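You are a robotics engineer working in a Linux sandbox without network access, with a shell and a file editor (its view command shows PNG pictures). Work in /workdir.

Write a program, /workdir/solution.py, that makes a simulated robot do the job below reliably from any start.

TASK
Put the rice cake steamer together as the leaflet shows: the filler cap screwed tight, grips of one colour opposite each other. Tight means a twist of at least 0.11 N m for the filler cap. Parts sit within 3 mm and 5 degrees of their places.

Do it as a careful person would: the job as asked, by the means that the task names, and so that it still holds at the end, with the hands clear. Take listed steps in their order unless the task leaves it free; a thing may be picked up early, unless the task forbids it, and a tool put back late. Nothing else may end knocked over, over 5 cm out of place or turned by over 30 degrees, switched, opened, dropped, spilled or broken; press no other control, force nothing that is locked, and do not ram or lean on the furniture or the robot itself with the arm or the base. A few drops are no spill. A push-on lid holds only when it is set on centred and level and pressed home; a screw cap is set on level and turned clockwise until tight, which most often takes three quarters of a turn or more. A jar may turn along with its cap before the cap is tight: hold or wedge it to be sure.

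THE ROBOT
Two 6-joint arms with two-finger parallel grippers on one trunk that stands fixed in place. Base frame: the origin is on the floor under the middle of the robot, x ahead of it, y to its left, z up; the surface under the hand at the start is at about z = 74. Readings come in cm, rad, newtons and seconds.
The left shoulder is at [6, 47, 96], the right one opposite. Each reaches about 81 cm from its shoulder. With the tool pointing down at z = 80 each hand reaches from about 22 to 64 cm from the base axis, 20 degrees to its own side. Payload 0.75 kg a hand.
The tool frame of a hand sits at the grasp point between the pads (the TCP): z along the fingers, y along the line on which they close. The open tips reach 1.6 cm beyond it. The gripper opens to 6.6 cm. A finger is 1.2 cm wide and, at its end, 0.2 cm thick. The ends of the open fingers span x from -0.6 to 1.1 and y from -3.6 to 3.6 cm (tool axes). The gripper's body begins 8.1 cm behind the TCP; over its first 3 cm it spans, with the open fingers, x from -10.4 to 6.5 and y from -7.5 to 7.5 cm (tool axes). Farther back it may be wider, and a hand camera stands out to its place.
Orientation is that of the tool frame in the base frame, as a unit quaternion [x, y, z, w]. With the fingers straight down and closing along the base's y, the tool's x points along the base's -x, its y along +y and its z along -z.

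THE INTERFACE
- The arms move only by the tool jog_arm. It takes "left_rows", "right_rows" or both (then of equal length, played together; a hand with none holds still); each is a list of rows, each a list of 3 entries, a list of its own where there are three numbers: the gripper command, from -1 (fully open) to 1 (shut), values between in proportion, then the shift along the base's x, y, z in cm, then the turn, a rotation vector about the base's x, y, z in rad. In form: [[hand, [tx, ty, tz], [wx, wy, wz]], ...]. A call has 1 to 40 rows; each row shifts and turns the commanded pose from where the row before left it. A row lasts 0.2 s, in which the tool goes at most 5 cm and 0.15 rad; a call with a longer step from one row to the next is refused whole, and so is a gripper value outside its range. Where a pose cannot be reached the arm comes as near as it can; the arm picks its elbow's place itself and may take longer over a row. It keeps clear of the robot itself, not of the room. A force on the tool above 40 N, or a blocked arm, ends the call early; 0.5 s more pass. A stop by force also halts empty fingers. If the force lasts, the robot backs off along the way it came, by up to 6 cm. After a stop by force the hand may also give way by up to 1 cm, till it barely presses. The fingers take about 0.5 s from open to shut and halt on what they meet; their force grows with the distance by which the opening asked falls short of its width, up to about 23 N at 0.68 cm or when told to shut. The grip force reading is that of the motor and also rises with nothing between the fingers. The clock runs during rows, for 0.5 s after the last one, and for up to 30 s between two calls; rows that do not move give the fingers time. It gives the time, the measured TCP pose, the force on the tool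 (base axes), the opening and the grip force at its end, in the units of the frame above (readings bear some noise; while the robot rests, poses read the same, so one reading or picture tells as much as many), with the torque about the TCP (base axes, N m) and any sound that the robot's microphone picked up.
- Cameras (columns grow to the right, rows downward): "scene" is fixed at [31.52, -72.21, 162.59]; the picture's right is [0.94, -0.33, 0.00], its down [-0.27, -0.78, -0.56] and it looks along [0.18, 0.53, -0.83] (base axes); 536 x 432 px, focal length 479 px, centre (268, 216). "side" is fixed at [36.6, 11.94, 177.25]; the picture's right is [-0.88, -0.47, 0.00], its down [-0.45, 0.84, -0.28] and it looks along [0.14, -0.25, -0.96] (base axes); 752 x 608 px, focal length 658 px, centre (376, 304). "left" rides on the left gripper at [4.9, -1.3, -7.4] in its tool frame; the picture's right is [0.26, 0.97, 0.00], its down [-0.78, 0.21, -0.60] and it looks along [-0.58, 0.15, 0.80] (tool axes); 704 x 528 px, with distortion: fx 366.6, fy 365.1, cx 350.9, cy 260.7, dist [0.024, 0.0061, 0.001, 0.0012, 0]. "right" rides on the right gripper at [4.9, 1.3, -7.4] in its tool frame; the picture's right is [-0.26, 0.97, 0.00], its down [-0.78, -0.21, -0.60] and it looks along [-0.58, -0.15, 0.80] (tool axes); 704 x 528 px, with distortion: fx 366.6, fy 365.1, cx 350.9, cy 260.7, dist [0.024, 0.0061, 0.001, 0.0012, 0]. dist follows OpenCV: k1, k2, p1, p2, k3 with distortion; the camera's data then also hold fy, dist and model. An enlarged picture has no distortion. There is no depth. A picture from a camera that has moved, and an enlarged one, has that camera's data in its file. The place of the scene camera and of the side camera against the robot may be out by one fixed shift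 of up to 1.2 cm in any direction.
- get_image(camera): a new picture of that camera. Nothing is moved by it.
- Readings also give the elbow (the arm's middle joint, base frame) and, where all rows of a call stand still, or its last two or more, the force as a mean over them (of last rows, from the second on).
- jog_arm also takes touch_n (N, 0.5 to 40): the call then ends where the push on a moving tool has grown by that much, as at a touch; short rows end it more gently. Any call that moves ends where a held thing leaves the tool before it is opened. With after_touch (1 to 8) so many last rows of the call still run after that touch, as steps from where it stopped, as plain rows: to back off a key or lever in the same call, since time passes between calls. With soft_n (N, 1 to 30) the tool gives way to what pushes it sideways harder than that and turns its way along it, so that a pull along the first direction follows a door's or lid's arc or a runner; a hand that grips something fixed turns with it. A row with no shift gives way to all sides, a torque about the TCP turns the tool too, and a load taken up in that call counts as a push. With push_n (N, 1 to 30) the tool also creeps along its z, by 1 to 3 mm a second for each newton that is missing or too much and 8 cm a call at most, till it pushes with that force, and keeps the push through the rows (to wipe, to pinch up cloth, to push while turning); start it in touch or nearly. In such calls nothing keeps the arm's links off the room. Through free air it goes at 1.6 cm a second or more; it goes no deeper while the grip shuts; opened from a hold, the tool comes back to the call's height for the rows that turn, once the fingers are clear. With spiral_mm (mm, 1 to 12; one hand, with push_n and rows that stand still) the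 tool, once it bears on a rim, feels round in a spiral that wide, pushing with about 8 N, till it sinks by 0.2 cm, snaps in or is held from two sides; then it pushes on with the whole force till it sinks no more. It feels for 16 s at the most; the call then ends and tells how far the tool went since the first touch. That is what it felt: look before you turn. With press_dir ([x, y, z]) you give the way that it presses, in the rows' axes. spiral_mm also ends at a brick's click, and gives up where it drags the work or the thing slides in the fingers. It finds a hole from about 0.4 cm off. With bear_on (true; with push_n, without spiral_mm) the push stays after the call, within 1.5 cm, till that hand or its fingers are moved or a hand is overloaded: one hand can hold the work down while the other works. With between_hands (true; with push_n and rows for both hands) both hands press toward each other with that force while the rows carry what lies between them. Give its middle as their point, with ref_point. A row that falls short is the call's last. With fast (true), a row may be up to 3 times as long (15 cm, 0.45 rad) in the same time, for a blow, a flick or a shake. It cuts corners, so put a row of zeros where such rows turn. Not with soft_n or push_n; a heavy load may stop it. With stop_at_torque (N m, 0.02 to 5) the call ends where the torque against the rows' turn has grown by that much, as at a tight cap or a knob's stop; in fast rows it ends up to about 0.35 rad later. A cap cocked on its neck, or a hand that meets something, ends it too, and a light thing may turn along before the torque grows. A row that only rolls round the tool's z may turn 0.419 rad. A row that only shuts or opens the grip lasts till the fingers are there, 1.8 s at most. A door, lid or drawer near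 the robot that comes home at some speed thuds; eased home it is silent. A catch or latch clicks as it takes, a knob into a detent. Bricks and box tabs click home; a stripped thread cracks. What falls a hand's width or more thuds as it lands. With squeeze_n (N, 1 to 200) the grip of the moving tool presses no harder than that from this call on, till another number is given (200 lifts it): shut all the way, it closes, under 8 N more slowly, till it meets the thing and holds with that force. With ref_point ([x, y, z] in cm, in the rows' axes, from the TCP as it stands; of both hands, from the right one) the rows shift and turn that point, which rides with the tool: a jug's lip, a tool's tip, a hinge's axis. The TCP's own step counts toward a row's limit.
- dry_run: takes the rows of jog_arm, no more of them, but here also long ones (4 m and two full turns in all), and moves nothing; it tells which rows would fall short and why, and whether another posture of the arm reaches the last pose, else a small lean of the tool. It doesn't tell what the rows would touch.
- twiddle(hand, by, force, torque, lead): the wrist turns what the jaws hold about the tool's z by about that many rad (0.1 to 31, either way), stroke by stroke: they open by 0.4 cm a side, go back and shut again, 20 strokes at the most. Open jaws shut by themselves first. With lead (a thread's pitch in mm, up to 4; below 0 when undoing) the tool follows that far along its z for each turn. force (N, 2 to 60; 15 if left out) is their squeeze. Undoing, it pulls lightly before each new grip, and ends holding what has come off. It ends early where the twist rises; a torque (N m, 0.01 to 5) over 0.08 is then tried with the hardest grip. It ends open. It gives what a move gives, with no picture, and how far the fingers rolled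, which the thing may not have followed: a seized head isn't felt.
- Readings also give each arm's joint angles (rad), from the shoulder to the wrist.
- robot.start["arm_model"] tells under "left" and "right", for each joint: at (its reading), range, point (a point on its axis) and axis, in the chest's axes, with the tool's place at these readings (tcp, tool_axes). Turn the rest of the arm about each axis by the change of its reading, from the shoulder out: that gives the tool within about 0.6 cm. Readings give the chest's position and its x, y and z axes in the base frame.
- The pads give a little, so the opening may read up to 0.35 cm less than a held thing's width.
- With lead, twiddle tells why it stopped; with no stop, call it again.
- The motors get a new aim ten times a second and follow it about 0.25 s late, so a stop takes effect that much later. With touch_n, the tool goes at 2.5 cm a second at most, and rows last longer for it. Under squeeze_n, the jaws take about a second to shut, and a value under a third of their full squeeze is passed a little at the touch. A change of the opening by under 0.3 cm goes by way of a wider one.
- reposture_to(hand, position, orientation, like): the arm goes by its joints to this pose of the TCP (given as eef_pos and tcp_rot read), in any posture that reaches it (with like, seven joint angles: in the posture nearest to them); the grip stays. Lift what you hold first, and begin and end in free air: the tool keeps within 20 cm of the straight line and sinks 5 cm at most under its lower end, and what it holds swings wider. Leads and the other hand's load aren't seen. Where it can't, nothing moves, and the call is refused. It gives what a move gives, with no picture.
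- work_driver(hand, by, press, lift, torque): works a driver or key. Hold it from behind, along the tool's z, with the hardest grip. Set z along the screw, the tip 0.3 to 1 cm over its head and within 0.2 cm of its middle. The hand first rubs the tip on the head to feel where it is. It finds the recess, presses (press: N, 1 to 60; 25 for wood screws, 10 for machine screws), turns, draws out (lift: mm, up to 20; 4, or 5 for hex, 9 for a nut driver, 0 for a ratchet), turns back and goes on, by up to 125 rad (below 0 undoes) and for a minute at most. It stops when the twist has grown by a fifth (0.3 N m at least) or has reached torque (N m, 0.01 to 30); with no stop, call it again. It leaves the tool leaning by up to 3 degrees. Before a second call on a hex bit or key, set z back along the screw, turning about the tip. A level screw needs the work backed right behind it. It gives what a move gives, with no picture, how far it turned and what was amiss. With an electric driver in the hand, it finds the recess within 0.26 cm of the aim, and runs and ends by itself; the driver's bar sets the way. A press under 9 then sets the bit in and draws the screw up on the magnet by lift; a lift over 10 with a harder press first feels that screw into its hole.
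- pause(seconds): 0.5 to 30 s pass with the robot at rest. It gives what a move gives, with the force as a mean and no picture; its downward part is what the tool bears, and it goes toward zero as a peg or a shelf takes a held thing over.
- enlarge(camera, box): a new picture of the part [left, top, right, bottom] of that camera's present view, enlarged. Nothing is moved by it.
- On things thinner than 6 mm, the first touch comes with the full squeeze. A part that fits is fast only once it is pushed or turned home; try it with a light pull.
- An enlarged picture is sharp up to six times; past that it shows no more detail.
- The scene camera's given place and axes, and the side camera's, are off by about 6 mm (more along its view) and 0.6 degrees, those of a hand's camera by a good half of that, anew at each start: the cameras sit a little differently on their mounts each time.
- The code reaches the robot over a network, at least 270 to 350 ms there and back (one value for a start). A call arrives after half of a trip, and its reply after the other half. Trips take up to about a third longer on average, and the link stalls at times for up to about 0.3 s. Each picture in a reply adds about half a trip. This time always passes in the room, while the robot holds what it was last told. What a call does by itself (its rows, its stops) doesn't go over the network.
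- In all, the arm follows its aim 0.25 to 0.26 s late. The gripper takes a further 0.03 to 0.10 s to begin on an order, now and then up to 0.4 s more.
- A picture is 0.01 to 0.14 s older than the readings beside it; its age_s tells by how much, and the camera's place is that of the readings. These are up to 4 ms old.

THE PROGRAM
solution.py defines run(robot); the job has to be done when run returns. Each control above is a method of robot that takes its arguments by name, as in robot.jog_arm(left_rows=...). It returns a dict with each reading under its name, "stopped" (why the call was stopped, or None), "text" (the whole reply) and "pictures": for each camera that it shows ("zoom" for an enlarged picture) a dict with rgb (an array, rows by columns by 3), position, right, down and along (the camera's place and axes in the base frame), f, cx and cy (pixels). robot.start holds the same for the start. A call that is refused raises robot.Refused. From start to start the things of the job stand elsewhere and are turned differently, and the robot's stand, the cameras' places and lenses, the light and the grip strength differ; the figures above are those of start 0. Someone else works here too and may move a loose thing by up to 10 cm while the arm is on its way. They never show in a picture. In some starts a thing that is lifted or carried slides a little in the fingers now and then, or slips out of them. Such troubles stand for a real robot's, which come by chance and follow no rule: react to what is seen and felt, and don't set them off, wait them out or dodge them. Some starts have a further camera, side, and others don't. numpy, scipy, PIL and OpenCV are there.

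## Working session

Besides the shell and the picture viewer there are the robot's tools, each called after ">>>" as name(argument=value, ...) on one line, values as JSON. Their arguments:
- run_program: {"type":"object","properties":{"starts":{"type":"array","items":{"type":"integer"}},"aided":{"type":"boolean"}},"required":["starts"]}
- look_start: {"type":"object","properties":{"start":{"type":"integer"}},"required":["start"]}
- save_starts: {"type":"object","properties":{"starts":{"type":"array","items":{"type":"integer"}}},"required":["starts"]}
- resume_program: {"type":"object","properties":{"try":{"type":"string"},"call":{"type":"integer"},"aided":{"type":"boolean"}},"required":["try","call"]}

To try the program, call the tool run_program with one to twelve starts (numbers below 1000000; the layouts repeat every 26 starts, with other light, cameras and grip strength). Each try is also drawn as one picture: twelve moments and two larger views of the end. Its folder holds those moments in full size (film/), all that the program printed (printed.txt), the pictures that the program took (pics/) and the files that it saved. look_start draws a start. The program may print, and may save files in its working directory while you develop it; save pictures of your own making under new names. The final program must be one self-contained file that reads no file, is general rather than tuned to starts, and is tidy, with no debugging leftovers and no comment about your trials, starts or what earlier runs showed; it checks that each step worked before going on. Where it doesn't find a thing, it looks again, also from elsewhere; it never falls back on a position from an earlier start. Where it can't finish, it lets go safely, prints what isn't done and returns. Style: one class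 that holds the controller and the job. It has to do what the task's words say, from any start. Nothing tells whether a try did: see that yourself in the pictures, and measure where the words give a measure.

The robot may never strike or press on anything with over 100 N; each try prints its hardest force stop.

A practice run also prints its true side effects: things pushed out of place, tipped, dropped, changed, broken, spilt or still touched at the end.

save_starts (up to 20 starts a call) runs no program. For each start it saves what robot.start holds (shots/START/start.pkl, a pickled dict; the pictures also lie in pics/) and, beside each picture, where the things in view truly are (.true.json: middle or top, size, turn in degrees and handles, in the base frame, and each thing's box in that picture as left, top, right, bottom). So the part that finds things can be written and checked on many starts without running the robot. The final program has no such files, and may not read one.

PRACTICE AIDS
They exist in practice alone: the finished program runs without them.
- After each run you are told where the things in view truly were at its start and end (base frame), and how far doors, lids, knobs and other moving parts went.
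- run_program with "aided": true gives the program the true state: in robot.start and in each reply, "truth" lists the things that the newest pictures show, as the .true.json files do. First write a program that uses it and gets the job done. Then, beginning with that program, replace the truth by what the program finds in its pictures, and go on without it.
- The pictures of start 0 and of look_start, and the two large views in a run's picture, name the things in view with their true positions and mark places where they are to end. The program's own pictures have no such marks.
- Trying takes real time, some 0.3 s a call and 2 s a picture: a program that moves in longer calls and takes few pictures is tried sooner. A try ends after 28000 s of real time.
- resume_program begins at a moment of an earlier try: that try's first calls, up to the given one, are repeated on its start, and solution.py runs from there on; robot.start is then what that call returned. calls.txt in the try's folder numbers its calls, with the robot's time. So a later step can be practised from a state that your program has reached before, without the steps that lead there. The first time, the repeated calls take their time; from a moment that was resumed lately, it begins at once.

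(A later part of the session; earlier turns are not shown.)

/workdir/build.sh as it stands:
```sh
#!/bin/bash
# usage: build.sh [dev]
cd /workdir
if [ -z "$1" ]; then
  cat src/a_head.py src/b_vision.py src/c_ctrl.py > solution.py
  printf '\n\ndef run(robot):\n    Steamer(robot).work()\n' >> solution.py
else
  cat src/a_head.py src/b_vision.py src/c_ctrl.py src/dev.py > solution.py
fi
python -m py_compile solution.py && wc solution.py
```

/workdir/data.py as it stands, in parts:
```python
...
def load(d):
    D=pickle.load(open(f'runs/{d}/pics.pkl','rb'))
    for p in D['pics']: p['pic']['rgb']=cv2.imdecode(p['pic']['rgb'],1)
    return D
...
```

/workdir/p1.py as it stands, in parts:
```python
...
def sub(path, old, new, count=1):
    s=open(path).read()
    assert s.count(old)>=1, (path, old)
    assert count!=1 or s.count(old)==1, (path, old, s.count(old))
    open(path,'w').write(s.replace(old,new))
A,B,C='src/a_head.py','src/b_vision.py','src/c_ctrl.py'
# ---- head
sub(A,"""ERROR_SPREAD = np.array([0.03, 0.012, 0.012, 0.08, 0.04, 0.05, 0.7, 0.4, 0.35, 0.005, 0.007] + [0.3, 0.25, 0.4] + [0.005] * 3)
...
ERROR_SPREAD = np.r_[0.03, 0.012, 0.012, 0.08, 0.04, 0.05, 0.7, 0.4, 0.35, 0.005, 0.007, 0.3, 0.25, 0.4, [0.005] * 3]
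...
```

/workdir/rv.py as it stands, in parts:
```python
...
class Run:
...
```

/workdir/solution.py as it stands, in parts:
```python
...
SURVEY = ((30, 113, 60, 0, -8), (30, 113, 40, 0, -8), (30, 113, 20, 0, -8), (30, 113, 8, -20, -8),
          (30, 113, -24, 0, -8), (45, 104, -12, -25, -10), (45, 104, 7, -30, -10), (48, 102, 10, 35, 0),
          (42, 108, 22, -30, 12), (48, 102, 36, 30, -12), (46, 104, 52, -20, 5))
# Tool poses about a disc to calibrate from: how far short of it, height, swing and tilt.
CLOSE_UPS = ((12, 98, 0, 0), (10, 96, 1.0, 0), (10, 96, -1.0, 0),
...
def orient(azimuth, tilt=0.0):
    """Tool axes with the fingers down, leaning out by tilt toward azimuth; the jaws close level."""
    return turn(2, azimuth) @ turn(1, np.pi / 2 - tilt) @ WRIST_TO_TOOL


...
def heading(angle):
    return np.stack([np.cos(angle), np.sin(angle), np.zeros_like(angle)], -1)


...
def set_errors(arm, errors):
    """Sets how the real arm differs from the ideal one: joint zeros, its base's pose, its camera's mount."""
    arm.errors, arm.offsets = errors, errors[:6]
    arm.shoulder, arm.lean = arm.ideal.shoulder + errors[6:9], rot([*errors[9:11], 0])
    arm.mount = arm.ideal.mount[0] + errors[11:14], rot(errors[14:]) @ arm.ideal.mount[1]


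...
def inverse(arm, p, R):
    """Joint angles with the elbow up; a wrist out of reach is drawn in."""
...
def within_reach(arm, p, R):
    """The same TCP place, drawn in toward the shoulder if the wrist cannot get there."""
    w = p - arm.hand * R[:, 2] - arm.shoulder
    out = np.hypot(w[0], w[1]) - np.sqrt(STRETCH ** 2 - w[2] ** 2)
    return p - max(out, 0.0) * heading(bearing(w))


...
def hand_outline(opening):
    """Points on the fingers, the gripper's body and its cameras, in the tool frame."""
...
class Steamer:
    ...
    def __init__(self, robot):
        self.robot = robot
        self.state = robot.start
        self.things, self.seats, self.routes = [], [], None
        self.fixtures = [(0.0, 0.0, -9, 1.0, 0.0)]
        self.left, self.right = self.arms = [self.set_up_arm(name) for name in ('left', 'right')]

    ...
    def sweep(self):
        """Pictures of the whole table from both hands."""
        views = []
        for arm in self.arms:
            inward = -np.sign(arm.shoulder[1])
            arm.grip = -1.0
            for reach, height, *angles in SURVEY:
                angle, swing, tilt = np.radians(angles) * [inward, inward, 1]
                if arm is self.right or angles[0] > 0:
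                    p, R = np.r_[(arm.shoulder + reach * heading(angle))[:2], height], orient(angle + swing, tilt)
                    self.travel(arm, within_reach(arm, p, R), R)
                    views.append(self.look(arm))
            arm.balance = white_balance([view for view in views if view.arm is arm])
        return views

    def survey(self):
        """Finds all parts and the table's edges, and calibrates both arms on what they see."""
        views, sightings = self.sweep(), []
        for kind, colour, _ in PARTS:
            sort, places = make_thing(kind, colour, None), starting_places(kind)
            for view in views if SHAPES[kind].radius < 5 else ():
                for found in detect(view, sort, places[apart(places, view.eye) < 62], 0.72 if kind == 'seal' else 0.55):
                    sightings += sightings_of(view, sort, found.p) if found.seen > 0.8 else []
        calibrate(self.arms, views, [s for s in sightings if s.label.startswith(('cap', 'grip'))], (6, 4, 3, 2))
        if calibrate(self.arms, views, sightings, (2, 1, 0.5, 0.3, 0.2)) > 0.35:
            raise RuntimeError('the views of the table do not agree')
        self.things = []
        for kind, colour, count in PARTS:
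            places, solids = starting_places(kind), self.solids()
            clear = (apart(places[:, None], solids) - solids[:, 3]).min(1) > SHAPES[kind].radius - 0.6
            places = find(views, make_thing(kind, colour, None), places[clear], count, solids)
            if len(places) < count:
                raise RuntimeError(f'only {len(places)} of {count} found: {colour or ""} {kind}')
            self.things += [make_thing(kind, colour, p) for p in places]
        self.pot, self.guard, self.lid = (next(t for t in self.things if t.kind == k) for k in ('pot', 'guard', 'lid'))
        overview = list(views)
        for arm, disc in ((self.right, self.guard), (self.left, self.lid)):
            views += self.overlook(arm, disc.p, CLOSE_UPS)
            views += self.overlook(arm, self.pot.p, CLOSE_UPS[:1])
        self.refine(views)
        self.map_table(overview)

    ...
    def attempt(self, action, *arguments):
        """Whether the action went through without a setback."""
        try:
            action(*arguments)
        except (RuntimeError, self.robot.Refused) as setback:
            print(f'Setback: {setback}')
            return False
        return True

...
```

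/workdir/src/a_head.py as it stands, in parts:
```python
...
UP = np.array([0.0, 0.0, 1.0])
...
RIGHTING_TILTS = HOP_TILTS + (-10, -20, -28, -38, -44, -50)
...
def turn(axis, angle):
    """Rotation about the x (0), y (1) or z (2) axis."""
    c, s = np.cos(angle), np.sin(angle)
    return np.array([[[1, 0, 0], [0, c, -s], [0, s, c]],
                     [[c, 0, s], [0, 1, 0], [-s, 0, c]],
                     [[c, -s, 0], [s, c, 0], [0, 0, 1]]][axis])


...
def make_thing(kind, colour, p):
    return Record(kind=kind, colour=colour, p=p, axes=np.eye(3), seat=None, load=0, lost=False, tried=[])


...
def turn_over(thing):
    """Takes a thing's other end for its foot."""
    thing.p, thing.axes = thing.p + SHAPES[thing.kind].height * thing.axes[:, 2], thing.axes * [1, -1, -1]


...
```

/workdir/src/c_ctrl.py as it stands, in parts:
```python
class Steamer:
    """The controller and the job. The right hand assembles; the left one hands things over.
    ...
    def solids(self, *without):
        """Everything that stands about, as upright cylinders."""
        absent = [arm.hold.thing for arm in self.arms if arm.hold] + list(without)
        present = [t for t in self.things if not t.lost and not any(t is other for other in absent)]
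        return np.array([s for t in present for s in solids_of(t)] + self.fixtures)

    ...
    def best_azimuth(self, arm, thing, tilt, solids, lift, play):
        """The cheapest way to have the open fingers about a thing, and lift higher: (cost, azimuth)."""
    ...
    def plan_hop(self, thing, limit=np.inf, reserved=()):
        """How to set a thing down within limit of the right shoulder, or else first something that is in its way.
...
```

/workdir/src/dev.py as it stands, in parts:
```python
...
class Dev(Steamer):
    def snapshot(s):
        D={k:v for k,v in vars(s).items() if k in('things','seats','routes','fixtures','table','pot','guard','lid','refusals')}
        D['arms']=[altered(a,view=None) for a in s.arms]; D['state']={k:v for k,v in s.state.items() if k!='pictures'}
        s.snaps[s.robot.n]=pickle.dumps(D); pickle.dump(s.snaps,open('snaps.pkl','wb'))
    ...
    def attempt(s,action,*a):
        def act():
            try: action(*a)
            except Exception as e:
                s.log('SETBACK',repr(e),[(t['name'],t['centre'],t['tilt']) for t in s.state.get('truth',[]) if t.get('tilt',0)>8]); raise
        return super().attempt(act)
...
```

```bash
cd /workdir; for r in 300 301 302 303 304 305 306 307; do echo "== $r"; grep -E "XX|  found|Trace|Error\b.*[^)]$" runs/021_start$r/log.txt | cut -c1-170 | sed 's/array//; s/  */ /g'; done
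```

```text
== 300
195 XX DROP grip (41.43 -16.34 78.76)
196 SETBACK RuntimeError('the grip has left the fingers') []
209 found (41.91 -15.98 74.00) (([ 41.6 , -16.1 , 73.95]), 0)
209 XX RESULT grip (41.91 -15.98 74.00) lost False lean 0 (([ 41.6 , -16.1 , 73.95]), 0)
233 XX DROP tube (60.90 -37.44 81.09)
234 SETBACK RuntimeError('the tube has left the fingers') [('bamboo tube', [53.0, -39.7, 76.1], 83)]
246 found (47.38 -40.89 75.40) (([ 46. , -43.5, 75.2]), 0)
246 XX NO RIGHTING
246 XX RESULT tube (59.13 -38.46 75.40) lost False lean 90 (([ 53. , -39.7, 70.1]), 83)
272 XX DROP seal (40.29 -23.42 80.55)
273 SETBACK RuntimeError('the seal has left the fingers') [('bamboo tube', [53.0, -39.7, 76.1], 83), ('rubber seal', [45.1, -19.8, 75.4], 152)]
285 found (54.78 -37.05 74.87) (([ 39.1, -42. , 74. ]), 0)
297 SETBACK RuntimeError('the seal is not where it was') [('bamboo tube', [53.0, -39.7, 76.1], 83), ('rubber seal', [45.1, -19.8, 75.4], 152)]
314 found (58.93 -23.71 75.53) (([ 47.6, -20.3, 74. ]), 0)
314 XX NO RIGHTING
314 XX RESULT seal (58.93 -23.71 75.53) lost False lean 52 (([ 47.6, -20.3, 74. ]), 0)
341 XX DROP cap (40.61 -23.55 78.23)
342 SETBACK RuntimeError('the cap has left the fingers') [('bamboo tube', [53.0, -39.7, 76.1], 83), ('rubber seal', [45.2, -19.7, 75.4], 151), ('filler cap', [42.7, -21.1
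356 found (43.36 -20.71 74.00) (([ 42.7 , -21.1 , 74.85]), 137)
356 XX RESULT cap (43.36 -20.71 74.00) lost False lean 0 (([ 42.7 , -21.1 , 74.85]), 137)
378 XX DROP grip (41.80 -26.82 80.55)
380 SETBACK RuntimeError('the grip has left the fingers') [('bamboo tube', [53.0, -39.7, 76.1], 83), ('woven grip', [44.3, -25.4, 77.1], 51), ('rubber seal', [45.2, -19.7
392 found (52.40 -31.29 75.85) (([ 49.4 , -32.4 , 73.15]), 90)
392 XX NO RIGHTING
392 XX RESULT grip (47.29 -33.32 75.85) lost False lean 90 (([ 49.4 , -32.4 , 73.15]), 90)
419 XX DROP lid (50.13 -7.86 85.27)
422 SETBACK RuntimeError('the lid has left the fingers') [('bamboo tube', [53.0, -39.7, 76.1], 83), ('woven grip', [49.4, -32.4, 75.9], 90), ('rubber seal', [45.2, -19.7,
440 found (49.94 -7.86 74.00) (([49.7, -8. , 74. ]), 0)
440 XX RESULT lid (49.94 -7.86 74.00) lost False lean 0 (([49.7, -8. , 74. ]), 0)
== 301
193 XX DROP grip (34.99 -10.64 79.58)
194 SETBACK RuntimeError('the grip has left the fingers') [('woven grip', [38.5, -17.1, 76.2], 89)]
212 found (38.60 -14.03 75.85) (([ 39.8 , -16.4 , 73.15]), 90)
256 XX RESULT grip (34.24 -13.70 74.00) lost False lean 0 (([ 34.3 , -13.6 , 73.95]), 180)
277 XX DROP tube (49.40 -32.84 81.04)
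278 SETBACK RuntimeError('the tube has left the fingers') [('bamboo tube', [45.0, -40.0, 75.5], 89), ('woven grip', [34.3, -13.6, 76.7], 180), ('bamboo tube', [36.3, -34.
385 SETBACK LookupError('the tube is nowhere to be seen') [('bamboo tube', [63.5, -64.6, 75.4], 90), ('woven grip', [34.3, -13.6, 76.7], 180), ('bamboo tube', [36.3, -34.
385 XX the tube is nowhere to be seen
385 XX RESULT tube (49.46 -32.90 74.00) lost True lean 0 (([ 36.3, -34.7, 75.3]), 13)
421 SETBACK RuntimeError('the seal is not where it was') [('bamboo tube', [63.5, -64.6, 75.4], 90), ('woven grip', [34.3, -13.6, 76.7], 180), ('bamboo tube', [36.3, -34.7
435 found (45.50 -30.66 74.00) (([ 45.6, -30.6, 74. ]), 0)
435 XX RESULT seal (45.50 -30.66 74.00) lost False lean 0 (([ 45.6, -30.6, 74. ]), 0)
457 XX DROP cap (50.69 -19.27 80.31)
458 SETBACK RuntimeError('the cap has left the fingers') [('bamboo tube', [63.5, -64.6, 75.4], 90), ('woven grip', [34.3, -13.6, 76.7], 180), ('bamboo tube', [36.3, -34.7
471 found (58.10 -14.68 74.00) (([ 58.1 , -14.6 , 73.95]), 180)
471 XX RESULT cap (58.10 -14.68 74.00) lost False lean 0 (([ 58.1 , -14.6 , 73.95]), 180)
493 XX DROP grip (52.47 -18.02 79.00)
494 SETBACK RuntimeError('the grip has left the fingers') [('bamboo tube', [63.5, -64.6, 75.4], 90), ('woven grip', [52.6, -17.8, 77.0], 176), ('bamboo tube', [36.3, -34.
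507 found (52.97 -17.66 74.00) (([ 53.1 , -17.5 , 73.95]), 180)
507 XX RESULT grip (52.97 -17.66 74.00) lost False lean 0 (([ 53.1 , -17.5 , 73.95]), 180)
507 XX no plan lid
== 302
196 XX DROP grip (40.93 -3.95 80.87)
198 SETBACK RuntimeError('the grip has left the fingers') [('woven grip', [40.0, -3.6, 77.3], 24)]
308 SETBACK LookupError('the grip is nowhere to be seen') [('woven grip', [40.1, -3.7, 77.2], 22)]
308 XX the grip is nowhere to be seen
308 XX RESULT grip (40.96 -3.99 74.00) lost True lean 0 (([40.1 , -3.7 , 74.45]), 22)
335 SETBACK RuntimeError('the tube is not where it was') [('woven grip', [40.1, -3.7, 77.2], 22)]
348 found (41.94 -27.85 76.60) (([ 44. , -25. , 75.2]), 0)
359 SETBACK RuntimeError('the tube is not where it was') [('woven grip', [40.1, -3.7, 77.2], 22)]
375 found (44.01 -25.11 75.20) (([ 44. , -25. , 75.2]), 0)
375 XX RESULT tube (44.01 -25.11 75.20) lost False lean 0 (([ 44. , -25. , 75.2]), 0)
407 XX DROP seal (57.90 -35.37 78.62)
409 SETBACK RuntimeError('the seal has left the fingers') [('woven grip', [40.1, -3.7, 77.2], 22)]
422 found (59.09 -35.13 74.00) (([ 59. , -35.1, 74. ]), 0)
422 XX RESULT seal (59.09 -35.13 74.00) lost False lean 0 (([ 59. , -35.1, 74. ]), 0)
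445 XX DROP cap (51.95 -31.62 77.26)
446 SETBACK RuntimeError('the cap has left the fingers') [('woven grip', [40.1, -3.7, 77.2], 22)]
547 found (52.35 -31.40 74.00) (([ 52.3 , -31.4 , 73.95]), 0)
547 XX RESULT cap (52.35 -31.40 74.00) lost False lean 0 (([ 52.3 , -31.4 , 73.95]), 0)
590 XX DROP grip (40.44 0.94 77.48)
591 SETBACK RuntimeError('the grip has left the fingers') [('woven grip', [40.1, -3.7, 77.2], 22)]
604 found (40.43 1.02 74.00) (([40.3 , 1. , 73.95]), 0)
604 XX RESULT grip (40.43 1.02 74.00) lost False lean 0 (([40.3 , 1. , 73.95]), 0)
637 XX DROP guard (51.33 -8.29 86.42)
638 SETBACK RuntimeError('the guard has left the fingers') [('bamboo tube', [43.5, -7.2, 81.3], 13), ('bamboo tube', [43.4, -13.3, 81.3], 13), ('woven grip', [40.1, -3.7,
654 found (56.46 -9.27 74.81) (([56.5, -9.2, 74.6]), 4)
654 XX RESULT guard (56.46 -9.27 74.81) lost False lean 4 (([56.5, -9.2, 74.6]), 4)
== 303
195 XX DROP grip (35.28 -4.20 78.80)
196 SETBACK RuntimeError('the grip has left the fingers') [('woven grip', [35.0, -3.7, 77.3], 17)]
214 found (35.54 -4.52 74.00) (([35.5 , -4.5 , 73.95]), 0)
214 XX RESULT grip (35.54 -4.52 74.00) lost False lean 0 (([35.5 , -4.5 , 73.95]), 0)
236 XX DROP tube (51.37 -16.45 80.72)
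237 SETBACK RuntimeError('the tube has left the fingers') [('bamboo tube', [44.3, -21.5, 76.1], 84)]
249 found (49.43 -18.10 75.40) (([ 44.3, -21.5, 70.1]), 83)
249 XX NO RIGHTING
249 XX RESULT tube (39.54 -24.90 75.40) lost False lean 90 (([ 38. , -27.6, 75.2]), 0)
280 XX DROP seal (48.78 -17.78 77.62)
282 SETBACK RuntimeError('the seal has left the fingers') [('bamboo tube', [45.0, -21.3, 76.0], 84), ('rubber seal', [47.4, -13.5, 74.6], 180)]
295 found (47.57 -13.42 74.00) (([ 47.4, -13.5, 74. ]), 180)
295 XX RESULT seal (47.57 -13.42 74.00) lost False lean 0 (([ 47.4, -13.5, 74. ]), 180)
322 XX DROP cap (34.33 3.34 79.19)
323 SETBACK RuntimeError('the cap has left the fingers') [('bamboo tube', [45.0, -21.3, 76.0], 84), ('rubber seal', [47.4, -13.5, 74.6], 180), ('filler cap', [39.9, 0.7, 
336 found (40.00 0.68 74.00) (([39.9 , 0.7 , 73.95]), 180)
336 XX RESULT cap (40.00 0.68 74.00) lost False lean 0 (([39.9 , 0.7 , 73.95]), 180)
364 XX DROP grip (49.97 -21.21 80.00)
365 SETBACK RuntimeError('the grip has left the fingers') [('bamboo tube', [45.0, -21.3, 76.0], 84), ('woven grip', [55.4, -27.1, 75.9], 90), ('rubber seal', [47.4, -13.5
378 found (60.87 -24.54 75.85) (([ 60.5 , -27.3 , 73.15]), 90)
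422 XX RESULT grip (48.31 -34.05 74.00) lost False lean 0 (([ 48.2 , -34. , 73.95]), 0)
422 XX no plan lid
== 304
206 XX DROP grip (35.31 -12.32 78.22)
208 SETBACK RuntimeError('the grip has left the fingers') []
227 found (35.46 -12.37 74.00) (([ 35.4 , -12.4 , 73.95]), 0)
227 XX RESULT grip (35.46 -12.37 74.00) lost False lean 0 (([ 35.4 , -12.4 , 73.95]), 0)
253 XX DROP tube (57.40 -24.99 78.79)
254 SETBACK RuntimeError('the tube has left the fingers') [('bamboo tube', [50.0, -28.2, 75.4], 90)]
268 found (44.48 -30.69 75.40) (([ 50. , -28.2, 69.4]), 90)
268 XX NO RIGHTING
268 XX RESULT tube (55.46 -25.85 75.40) lost False lean 90 (([ 50. , -28.2, 69.4]), 90)
300 XX DROP seal (34.69 2.63 78.89)
301 SETBACK RuntimeError('the seal has left the fingers') [('bamboo tube', [50.0, -28.2, 75.4], 90)]
315 found (34.89 1.92 74.00) (([34.8, 1.9, 74. ]), 0)
315 XX RESULT seal (34.89 1.92 74.00) lost False lean 0 (([34.8, 1.9, 74. ]), 0)
345 XX DROP cap (43.06 -30.70 78.71)
346 SETBACK RuntimeError('the cap has left the fingers') [('bamboo tube', [49.7, -27.4, 75.4], 90), ('filler cap', [37.7, -32.2, 74.9], 180)]
360 found (37.71 -32.16 74.00) (([ 37.7 , -32.2 , 73.95]), 180)
360 XX RESULT cap (37.71 -32.16 74.00) lost False lean 0 (([ 37.7 , -32.2 , 73.95]), 180)
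382 XX DROP grip (35.73 -15.37 80.76)
384 SETBACK RuntimeError('the grip has left the fingers') [('bamboo tube', [49.6, -27.3, 75.4], 90), ('filler cap', [37.7, -32.2, 74.9], 180)]
397 found (35.74 -15.24 74.00) (([ 35.7 , -15.3 , 73.95]), 0)
397 XX RESULT grip (35.74 -15.24 74.00) lost False lean 0 (([ 35.7 , -15.3 , 73.95]), 0)
397 XX no plan lid
== 305
204 XX DROP grip (40.42 -24.67 80.71)
205 SETBACK RuntimeError('the grip has left the fingers') [('woven grip', [45.7, -18.0, 75.9], 90)]
218 found (47.26 -15.94 75.85) (([ 45.7 , -18.1 , 73.15]), 90)
218 XX NO RIGHTING
218 XX RESULT grip (44.08 -20.43 75.85) lost False lean 90 (([ 45.7 , -18.1 , 73.15]), 90)
245 XX DROP tube (43.14 -22.94 79.19)
246 SETBACK RuntimeError('the tube has left the fingers') [('bamboo tube', [19.7, -24.0, 12.2], 122), ('woven grip', [45.7, -18.1, 75.9], 90)]
273 found (42.52 -40.07 75.40) (([ 43.9, -40.6, 75.2]), 0)
286 SETBACK RuntimeError('the tube is not where it was') [('bamboo tube', [-18.0, -30.6, 1.4], 90), ('woven grip', [45.7, -18.1, 75.9], 90)]
301 found (41.59 -41.19 75.40) (([ 43.9, -40.6, 75.2]), 0)
301 XX NO RIGHTING
301 XX RESULT tube (53.46 -39.42 75.40) lost False lean 90 (([ 43.9, -40.6, 75.2]), 0)
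328 XX DROP seal (39.85 -21.05 78.59)
330 SETBACK RuntimeError('the seal has left the fingers') [('bamboo tube', [-18.0, -30.6, 1.4], 90), ('woven grip', [49.3, -19.9, 75.8], 90)]
343 found (40.50 -20.43 74.00) (([ 40.7, -20.2, 74. ]), 0)
343 XX RESULT seal (40.50 -20.43 74.00) lost False lean 0 (([ 40.7, -20.2, 74. ]), 0)
355 SETBACK RuntimeError('the fingers missed the cap') [('bamboo tube', [-18.0, -30.6, 1.4], 90), ('woven grip', [49.7, -19.6, 75.8], 90)]
369 found (48.10 -24.91 74.00) (([ 48.3 , -24.7 , 73.95]), 0)
369 XX RESULT cap (48.10 -24.91 74.00) lost False lean 0 (([ 48.3 , -24.7 , 73.95]), 0)
397 XX DROP grip (40.76 -9.43 79.68)
398 SETBACK RuntimeError('the grip has left the fingers') [('bamboo tube', [-18.0, -30.6, 1.4], 90), ('woven grip', [52.0, -22.2, 75.9], 90)]
417 found (41.31 -9.49 74.00) (([41.5 , -9.2 , 73.95]), 0)
417 XX RESULT grip (41.31 -9.49 74.00) lost False lean 0 (([41.5 , -9.2 , 73.95]), 0)
441 XX DROP guard (60.34 -26.14 84.56)
442 SETBACK RuntimeError('the guard has left the fingers') [('splash guard', [58.5, -29.9, 79.8], 31), ('bamboo tube', [-18.0, -30.6, 1.4], 90), ('woven grip', [52.0, -22
456 found (58.69 -29.51 78.71) (([ 58.5, -29.9, 78.5]), 31)
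504 XX RESULT guard (60.37 -42.11 74.00) lost False lean 0 (([ 60.5, -41.9, 74. ]), 0)
== 306
211 XX DROP grip (57.71 -29.18 76.99)
212 SETBACK RuntimeError('the grip has left the fingers') []
222 found (58.05 -29.33 74.00) (([ 58.1 , -29.2 , 73.95]), 0)
222 XX RESULT grip (58.05 -29.33 74.00) lost False lean 0 (([ 58.1 , -29.2 , 73.95]), 0)
246 XX DROP tube (52.77 -61.77 82.11)
248 SETBACK RuntimeError('the tube has left the fingers') [('bamboo tube', [45.7, -59.4, 76.1], 83)]
261 found (39.66 -57.71 75.40) (([ 38.2, -52.9, 75.2]), 0)
261 XX NO RIGHTING
261 XX RESULT tube (51.15 -61.17 75.40) lost False lean 90 (([ 45.7, -59.4, 70.1]), 83)
290 XX DROP seal (44.33 -29.45 77.21)
291 SETBACK RuntimeError('the seal has left the fingers') [('bamboo tube', [45.7, -59.4, 76.1], 83)]
305 found (44.94 -29.06 74.00) (([ 45.1, -29.2, 74. ]), 0)
305 XX RESULT seal (44.94 -29.06 74.00) lost False lean 0 (([ 45.1, -29.2, 74. ]), 0)
330 XX DROP cap (52.84 -35.41 78.86)
332 SETBACK RuntimeError('the cap has left the fingers') [('bamboo tube', [45.7, -59.4, 76.1], 83)]
346 found (53.82 -34.65 74.00) (([ 54. , -34.6 , 73.95]), 0)
346 XX RESULT cap (53.82 -34.65 74.00) lost False lean 0 (([ 54. , -34.6 , 73.95]), 0)
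370 XX DROP grip (48.42 -37.52 80.56)
371 SETBACK RuntimeError('the grip has left the fingers') [('bamboo tube', [45.7, -59.4, 76.1], 83)]
385 found (48.37 -37.46 74.00) (([ 48.6 , -37.5 , 73.95]), 0)
385 XX RESULT grip (48.37 -37.46 74.00) lost False lean 0 (([ 48.6 , -37.5 , 73.95]), 0)
408 SETBACK RuntimeError('the left arm was stopped: stopped in row 6 (left hand): the arm was blocked; the commanded pose is now the measured one') [('bamboo tube', [45.7
439 XX RESULT lid (37.62 -2.83 74.00) lost False lean 0 (([37.6, -2.7, 74. ]), 0)
== 307
195 XX DROP grip (40.38 -4.90 78.61)
196 SETBACK RuntimeError('the grip has left the fingers') [('woven grip', [43.4, -9.3, 75.9], 90)]
215 found (41.72 -6.98 75.85) (([43.4 , -9.3 , 73.15]), 90)
226 SETBACK RuntimeError('the grip is not where it was') [('woven grip', [43.3, -14.8, 75.9], 90)]
243 found (42.74 -17.64 75.85) (([ 43.3 , -14.8 , 73.15]), 90)
243 XX NO RIGHTING
243 XX RESULT grip (43.51 -12.20 75.85) lost False lean 90 (([ 43.3 , -14.8 , 73.15]), 90)
267 XX DROP tube (58.20 -34.57 78.07)
268 SETBACK RuntimeError('the tube has left the fingers') [('bamboo tube', [50.8, -37.8, 75.4], 90), ('woven grip', [43.3, -14.8, 75.9], 90)]
281 found (46.40 -45.70 75.40) (([ 52.4, -44.1, 69.4]), 90)
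281 XX NO RIGHTING
281 XX RESULT tube (58.04 -42.78 75.40) lost False lean 90 (([ 52.4, -44.1, 69.4]), 90)
307 XX DROP seal (39.90 -16.61 78.74)
309 SETBACK RuntimeError('the seal has left the fingers') [('rubber seal', [37.7, -14.8, 74.6], 180), ('bamboo tube', [52.4, -44.1, 75.4], 90), ('woven grip', [42.6, -14.
322 found (37.59 -14.93 74.00) (([ 37.7, -14.8, 74. ]), 180)
322 XX RESULT seal (37.59 -14.93 74.00) lost False lean 0 (([ 37.7, -14.8, 74. ]), 180)
347 XX DROP cap (39.96 -22.38 80.79)
349 SETBACK RuntimeError('the cap has left the fingers') [('rubber seal', [37.7, -14.8, 74.6], 180), ('bamboo tube', [52.4, -44.1, 75.4], 90), ('woven grip', [43.5, -12.8
362 found (44.47 -17.30 74.00) (([ 44.6 , -17.2 , 73.95]), 180)
362 XX RESULT cap (44.47 -17.30 74.00) lost False lean 0 (([ 44.6 , -17.2 , 73.95]), 180)
389 XX DROP grip (40.62 -4.87 78.04)
390 SETBACK RuntimeError('the grip has left the fingers') [('rubber seal', [37.7, -14.8, 74.6], 180), ('woven grip', [45.9, -6.0, 76.0], 87), ('bamboo tube', [52.4, -44.1
409 found (50.69 -1.01 75.85) (([48.3 , 0.3 , 73.15]), 90)
409 XX NO RIGHTING
409 XX RESULT grip (45.84 1.59 75.85) lost False lean 90 (([48.3 , 0.3 , 73.15]), 90)
436 XX DROP guard (54.19 -8.68 86.77)
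438 SETBACK RuntimeError('the guard has left the fingers') [('splash guard', [53.7, -8.6, 86.2], 18), ('bamboo tube', [49.5, -15.6, 81.3], 13), ('rubber seal', [37.7, -14
453 found (53.19 -9.11 85.01) (([53.5, -8.7, 84.9]), 18)
531 found (58.55 -45.60 76.13) (([ 58.7, -45.8, 76. ]), 13)
589 found (58.72 -49.55 75.44) (([ 58.9, -49.6, 75.4]), 9)
646 found (54.78 -49.04 75.53) (([ 55. , -49.1, 75.5]), 9)
689 XX RESULT guard (50.58 -49.83 74.00) lost True lean 0 (([ 50.8, -49.5, 75.6]), 10)
```

```bash
cd /workdir && cat > r1.py <<'E'
exec(open('rv.py').read().split("if __name__")[0]); exec(open('src/c_ctrl.py').read())
S=pickle.load(open('runs/021_start304/snaps.pkl','rb')); print(list(S))
s=Steamer.__new__(Steamer); vars(s).update(pickle.loads(S[sorted(S)[1]])); s.left,s.right=s.arms
t=next(t for t in s.things if t.lost); t.lost=False; print(t.kind)
a=np.array([55.46-44.48,-25.85+30.69,0]); a/=norm(a)
for d in (0,.5,1,1.5,2,2.5):
  t.p=np.array([50,-28.2,75.4])-6*turn(2,d)@a; z=turn(2,d)@a; t.axes=np.c_[UP,np.cross(z,UP),z]
  for _ in range(2):
    print(d,[(tilt,round(s.best_azimuth(s.right,t,np.radians(tilt),s.solids(t),4,1.7)[0],1)) for tilt in RIGHTING_TILTS if s.best_azimuth(s.right,t,np.radians(tilt),s.solids(t),4,1.7)[0]<99], bool(s.plan_hop(t)))
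    turn_over(t)
for tilt in (50,44,36,-38,-44,-50):
  print(tilt,[(r,round(s.best_azimuth(s.right,make_thing('tube',None,np.array([6+r,-47,74.])),np.radians(tilt),np.array([(0,0,-9,1,0)]),4,1)[0],1)) for r in (25,30,35,40,45,50,55,60)])
E
python r1.py
```

```text
[87, 109, 131, 154, 175]
tube
0 [] False
0 [] False
0.5 [] False
0.5 [] False
1 [] False
1 [(-38, np.float64(1.4)), (-44, np.float64(1.5)), (-50, np.float64(1.7))] True
1.5 [] False
1.5 [(44, np.float64(3.1)), (50, np.float64(3.4)), (-38, np.float64(2.4)), (-44, np.float64(2.7)), (-50, np.float64(3.0))] True
2 [] False
2 [(50, np.float64(3.2)), (-50, np.float64(4.4))] True
2.5 [] False
2.5 [] False
50 [(25, np.float64(1.3)), (30, np.float64(1.7)), (35, np.float64(1.7)), (40, np.float64(1.7)), (45, np.float64(1.7)), (50, np.float64(1.3)), (55, np.float64(1.3)), (60, np.float64(1.0))]
44 [(25, np.float64(1.2)), (30, np.float64(1.2)), (35, np.float64(1.2)), (40, np.float64(1.2)), (45, np.float64(1.2)), (50, np.float64(1.0)), (55, np.float64(1.0)), (60, np.float64(0.8))]
36 [(25, np.float64(0.8)), (30, np.float64(0.9)), (35, np.float64(1.0)), (40, np.float64(1.0)), (45, np.float64(0.9)), (50, np.float64(0.8)), (55, np.float64(0.6)), (60, np.float64(0.2))]
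-38 [(25, np.float64(0.0)), (30, np.float64(0.0)), (35, np.float64(0.0)), (40, np.float64(0.0)), (45, np.float64(0.4)), (50, np.float64(2.0)), (55, np.float64(2.7)), (60, np.float64(3.5))]
-44 [(25, np.float64(0.0)), (30, np.float64(0.0)), (35, np.float64(0.0)), (40, np.float64(0.0)), (45, np.float64(1.2)), (50, np.float64(2.3)), (55, np.float64(3.1)), (60, np.float64(3.7))]
-50 [(25, np.float64(0.0)), (30, np.float64(0.0)), (35, np.float64(0.0)), (40, np.float64(0.4)), (45, np.float64(1.7)), (50, np.float64(2.6)), (55, np.float64(3.4)), (60, np.float64(4.0))]
```

```bash
cd /workdir && for r in 200 201 202 203 204 205 206 207 208 209 210 211; do echo "== $r: $(grep 'jog right 5.0' runs/020_start$r/log.txt | sed -E "s/.*STOP (s?).*roll (\S+).*tau (\S+) open \S+ (\('cap', (\S+), \[.*, (\S+)\]\))? ?\('lid', (\S+),.*/\1 \3 c\5 l\7 |/" | tr '\n' ' ')"; done; python - <<'E'
import pickle,glob
for f in sorted(glob.glob('runs/020_*/meta.pkl')):
    D=pickle.load(open(f,'rb')); T=D['meta'][-1]['truth']; print(f[5:17],[(t['name'].split()[1][0],t['tilt']) for t in T if t['tilt']>1])
E
```

```text
== 200:  0.04 c-68.0 l148.0 |  0.04 c6.0 l147.0 |  0.06 c81.0 l146.0 | s -0.15 c-133.0 l146.0 |  0.29 c-140.0 l144.0 |  0.51 c-148.0 l144.0 |  0.56 c-155.0 l137.0 | 
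== 201:  0.07 c-139.0 l-132.0 |  0.03 c-78.0 l-132.0 |  0.07 c-17.0 l-132.0 | s -0.19 c165.0 l-133.0 |  0.12 c158.0 l-133.0 |  0.27 c153.0 l-137.0 |  0.15 c146.0 l-145.0 | s -0.06 c144.0 l-147.0 |  0.39 c138.0 l-152.0 |  0.26 c128.0 l-162.0 |  0.42 c123.0 l-167.0 | 
== 202:  0.01 c101.0 l100.0 |  0.02 c171.0 l99.0 |  0.06 c-118.0 l99.0 | s -0.13 c42.0 l99.0 |  0.27 c35.0 l98.0 |  0.21 c26.0 l95.0 |  0.39 c18.0 l87.0 | 
== 203:  0.00 c-117.0 l149.0 |  0.02 c-46.0 l148.0 |  0.04 c26.0 l148.0 | s -0.18 c-178.0 l148.0 |  0.20 c175.0 l146.0 |  0.26 c168.0 l145.0 |  0.34 c166.0 l143.0 | 
== 204:  0.03 c-91.0 l4.0 |  0.04 c-32.0 l4.0 |  0.04 c27.0 l4.0 | s -0.20 c-148.0 l3.0 |  0.35 c-153.0 l2.0 |  0.24 c-157.0 l-2.0 |  0.18 c-157.0 l-2.0 | 
== 205:  0.07 c76.0 l-169.0 |  0.04 c149.0 l-169.0 |  0.03 c-137.0 l-169.0 | s -0.22 c8.0 l-169.0 |  0.18 c1.0 l-171.0 |  0.32 c-7.0 l-176.0 |  0.29 c-16.0 l175.0 | 
== 206:  0.07 c-123.0 l-171.0 |  0.06 c-46.0 l-171.0 |  0.01 c31.0 l-171.0 | s -0.21 c168.0 l-172.0 |  0.18 c161.0 l-173.0 |  0.11 c152.0 l-179.0 |  0.55 c145.0 l174.0 | s -0.24 c144.0 l169.0 |  0.23 c138.0 l166.0 |  0.40 c131.0 l161.0 |  0.39 c124.0 l153.0 | 
== 207:  0.01 c-36.0 l145.0 |  0.04 c38.0 l145.0 |  0.07 c112.0 l145.0 | s -0.18 c-107.0 l145.0 |  0.21 c-111.0 l142.0 |  0.33 c-114.0 l140.0 |  0.33 c-117.0 l137.0 | 
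== 208:  0.15 c-79.0 l-79.0 |  0.05 c-5.0 l-79.0 |  0.06 c69.0 l-80.0 | s -0.20 c-151.0 l-80.0 |  0.56 c-156.0 l-81.0 |  0.38 c-165.0 l-90.0 |  0.31 c-174.0 l-99.0 | 
== 209:  0.06 c-68.0 l-176.0 |  0.04 c0.0 l-176.0 |  0.03 c70.0 l-176.0 | s -0.22 c-130.0 l-176.0 |  0.22 c-137.0 l-177.0 |  0.24 c-143.0 l179.0 |  0.32 c-150.0 l172.0 | 
== 210:  -0.02 c-170.0 l57.0 |  0.02 c-107.0 l55.0 |  0.02 c-45.0 l53.0 | s -0.18 c131.0 l52.0 |  0.24 c123.0 l52.0 |  0.18 c119.0 l50.0 |  0.14 c118.0 l49.0 | s -0.12 c117.0 l48.0 |  0.29 c113.0 l44.0 |  0.25 c107.0 l38.0 |  0.42 c101.0 l32.0 | 
== 211:  0.09 c-180.0 l7.0 |  0.02 c-115.0 l6.0 |  0.03 c-48.0 l7.0 | s -0.21 c119.0 l7.0 |  0.33 c113.0 l6.0 |  0.43 c109.0 l2.0 |  0.37 c102.0 l-4.0 | 
020_start200 []
020_start201 []
020_start202 []
020_start203 []
020_start204 []
020_start205 []
020_start206 []
020_start207 []
020_start208 []
020_start209 []
020_start210 []
020_start211 []
```

View /workdir/runs/020_start206/film.png

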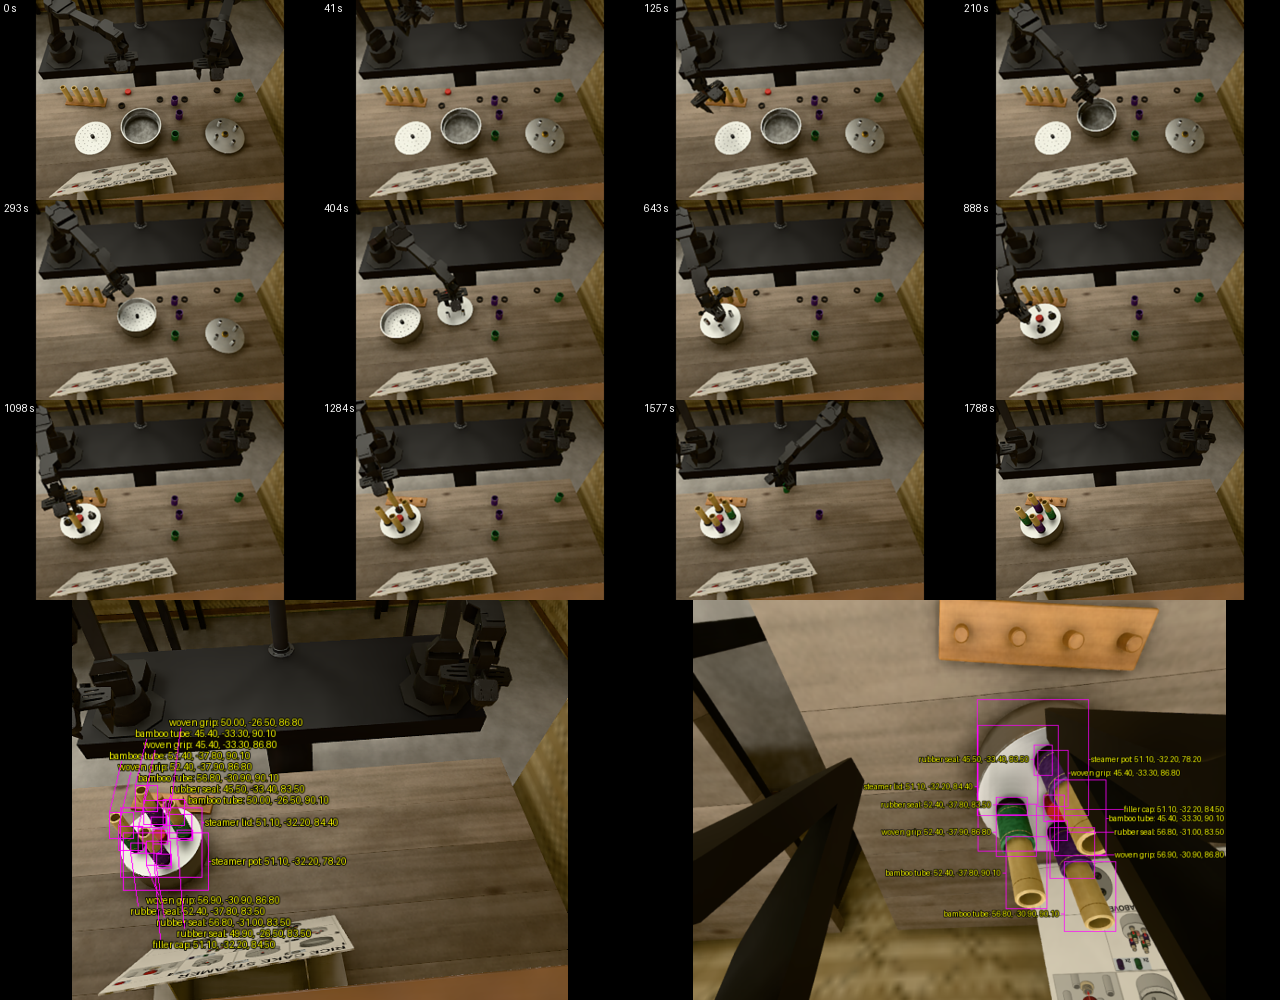

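```bash
cd /workdir && python - <<'E'
exec(open('p1.py').read().split('# ---- head')[0])
sub(C,"        self.things, self.seats, self.routes = [], [], None\n","        self.things, self.seats, self.routes, self.sweeps = [], [], None, 0\n")
sub(C,'''        """Pictures of the whole table from both hands."""
        views = []
''','''        """Pictures of the whole table from both hands, each time from somewhat other poses."""
        views, shift = [], self.sweeps % 3
        self.sweeps += 1
''')
sub(C,'''                angle, swing, tilt = np.radians(angles) * [inward, inward, 1]
''','''                angle, swing, tilt = np.radians(np.add(angles, [6 * shift, -8 * shift, 0])) * [inward, inward, 1]
''')
sub(C,'''        views, sightings = self.sweep(), []
''','''        for arm in self.arms:
            set_errors(arm, 0 * ERROR_SPREAD)
        views, sightings = self.sweep(), []
''')
sub(C,"except (RuntimeError, self.robot.Refused) as setback:","except (RuntimeError, ValueError, self.robot.Refused) as setback:")
sub(C,'''        for arm in self.arms:
            self.attempt(self.park, arm)
''','''        for arm in self.arms:
            if arm.hold:
                self.attempt(self.free_hand, arm)
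            self.attempt(self.park, arm)
''')
sub('src/dev.py',"'lid','refusals')","'lid','sweeps')")
E
grep -n "sweep\|__init__\|survey" mock.py | head; ./build.sh; awk 'length>120' solution.py; python -m pyflakes solution.py 2>/dev/null; cat > k1.py <<'E'
exec(open('rv.py').read().split("if __name__")[0])
R=Run('020_start200')
for name in('left','right'):
    arm=Record(**R.D['ideal'][name]); inward=-np.sign(arm.shoulder[1])
    for shift in range(3):
        o=[]
        for reach,height,*angles in SURVEY:
            angle,swing,tilt=np.radians(np.add(angles,[6*shift,-8*shift,0]))*[inward,inward,1]
            if name=='right' or angles[0]>0:
                p,Rr=np.r_[(arm.shoulder+reach*heading(angle))[:2],height],orient(angle+swing,tilt); p=within_reach(arm,p,Rr); q=inverse(arm,p,Rr)
                o.append((round(p[0]),round(p[1]),round(q[4],2),round((hand_outline(6.6)@Rr.T+p)[:,1].max())))
        print(name,shift,[tuple(map(float,x)) for x in o])
E
python k1.py
```

```text
4:    def __init__(s,i): s.start=pickle.load(open(f'shots/{i}/start.pkl','rb'))
6:    def __init__(s,i,verbose=False):
7:        super().__init__(Robot(i)); s.i=i; s.rows=0; s.pics=0; s.calls=0; s.events=[]; s.op={'left':6.6,'right':6.6}; s.verbose=verbose; s.worst=[]
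28:    stage='survey'
66:    def survey(s):
73:        s.map_table([]); s.sweep()
 1794 11920 93120 solution.py
left 0 [(21.0, 21.0, 1.92, 27.0), (29.0, 28.0, 1.92, 34.0), (34.0, 37.0, 1.92, 44.0), (36.0, 43.0, 1.92, 50.0), (51.0, 42.0, 1.83, 49.0), (53.0, 39.0, 1.61, 46.0), (45.0, 31.0, 1.47, 38.0), (45.0, 19.0, 1.9, 24.0), (34.0, 11.0, 1.52, 19.0)]
left 1 [(18.0, 20.0, 1.92, 26.0), (27.0, 25.0, 1.92, 32.0), (33.0, 34.0, 1.92, 41.0), (35.0, 40.0, 1.91, 47.0), (50.0, 37.0, 1.81, 45.0), (52.0, 34.0, 1.61, 41.0), (43.0, 27.0, 1.49, 34.0), (42.0, 15.0, 1.92, 20.0), (30.0, 8.0, 1.53, 16.0)]
left 2 [(15.0, 18.0, 1.92, 24.0), (24.0, 23.0, 1.92, 30.0), (31.0, 31.0, 1.92, 39.0), (34.0, 37.0, 1.9, 44.0), (49.0, 32.0, 1.78, 40.0), (51.0, 29.0, 1.61, 36.0), (41.0, 24.0, 1.52, 31.0), (38.0, 11.0, 1.93, 17.0), (26.0, 6.0, 1.53, 14.0)]
right 0 [(21.0, -21.0, 1.92, -9.0), (29.0, -28.0, 1.92, -18.0), (34.0, -37.0, 1.92, -29.0), (36.0, -43.0, 1.92, -35.0), (33.0, -59.0, 1.92, -52.0), (50.0, -56.0, 1.84, -50.0), (51.0, -42.0, 1.83, -34.0), (53.0, -39.0, 1.61, -30.0), (45.0, -31.0, 1.47, -23.0), (45.0, -19.0, 1.9, -6.0), (34.0, -11.0, 1.52, -4.0)]
right 1 [(18.0, -20.0, 1.92, -8.0), (27.0, -25.0, 1.92, -16.0), (33.0, -34.0, 1.92, -26.0), (35.0, -40.0, 1.91, -32.0), (35.0, -56.0, 1.92, -49.0), (51.0, -52.0, 1.82, -45.0), (50.0, -37.0, 1.81, -30.0), (52.0, -34.0, 1.61, -25.0), (43.0, -27.0, 1.49, -19.0), (42.0, -15.0, 1.92, -2.0), (30.0, -8.0, 1.53, -1.0)]
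right 2 [(15.0, -18.0, 1.92, -7.0), (24.0, -23.0, 1.92, -14.0), (31.0, -31.0, 1.92, -23.0), (34.0, -37.0, 1.9, -29.0), (35.0, -53.0, 1.92, -46.0), (51.0, -47.0, 1.8, -40.0), (49.0, -32.0, 1.78, -25.0), (51.0, -29.0, 1.61, -20.0), (41.0, -24.0, 1.52, -15.0), (38.0, -11.0, 1.93, 1.0), (26.0, -6.0, 1.53, 1.0)]
```

```bash
cd /workdir && python - <<'E'
exec(open('p1.py').read().split('# ---- head')[0])
sub(C,'''            for reach, height, *angles in SURVEY:
                angle, swing, tilt = np.radians(np.add(angles, [6 * shift, -8 * shift, 0])) * [inward, inward, 1]
''','''            for reach, height, *angles in np.add(SURVEY, shift * np.array(SURVEY_SHIFT)):
                angle, swing, tilt = np.radians(angles) * [inward, inward, 1]
''')
sub(A,'''# Tool poses about a disc''','''SURVEY_SHIFT = (3, 0, 3, -8, 0)  # from one survey to the next
# Tool poses about a disc''')
E
./build.sh; export OMP_NUM_THREADS=1 OPENBLAS_NUM_THREADS=1; (timeout 500 python mock.py 10 | tail -2 | cut -c1-300) & (timeout 500 python mock.py 13 | tail -2| cut -c1-300); wait; ./build.sh; tail -8 solution.py; cp solution.py final_v1.py
```

```text
 1795 11930 93187 solution.py
The steamer is put together.
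== 10 cpu 96 rows 2949 calls 560 pics 180 hops 4 best 105 of 24 left 0 r:POT(56,-14)>(56,-39)c2 l:lid(56,8)>(54,1)t28 IN:lid/c4t28 [in seal seated seen 0.38] [in seal seated seen 0.38] [in seal seated seen 0.38] [in seal seated seen 0.38] [in tube inspect seen lid 0.26] IN:grip/c7t20 l:grip(36,18)>(
The steamer is put together.
== 13 cpu 141 rows 3761 calls 680 pics 214 hops 10 best 138 of 24 left 0 r:seal(62,-9)>(40,-37)t28 l:POT(61,5)>(60,-5)c4 r:guard(66,-25)>(43,-54)t20 r:POT(60,-5)>(64,-43)c2 r:POT(64,-43)>(52,-49)c2 r:seal(47,-6)>(54,-23)t0 l:lid(64,30)>(53,-6)t44 r:cap(39,3)>(48,-9)t10 [in seal seated seen 0.38] [in
 1795 11930 93187 solution.py
                self.attempt(self.free_hand, arm)
            self.attempt(self.park, arm)
        undone = [seat.kind for seat in self.seats if not seat.part] if self.seats else ['everything']
        print('Not done: ' + ', '.join(undone) if undone else 'The steamer is put together.')


def run(robot):
    Steamer(robot).work()
```

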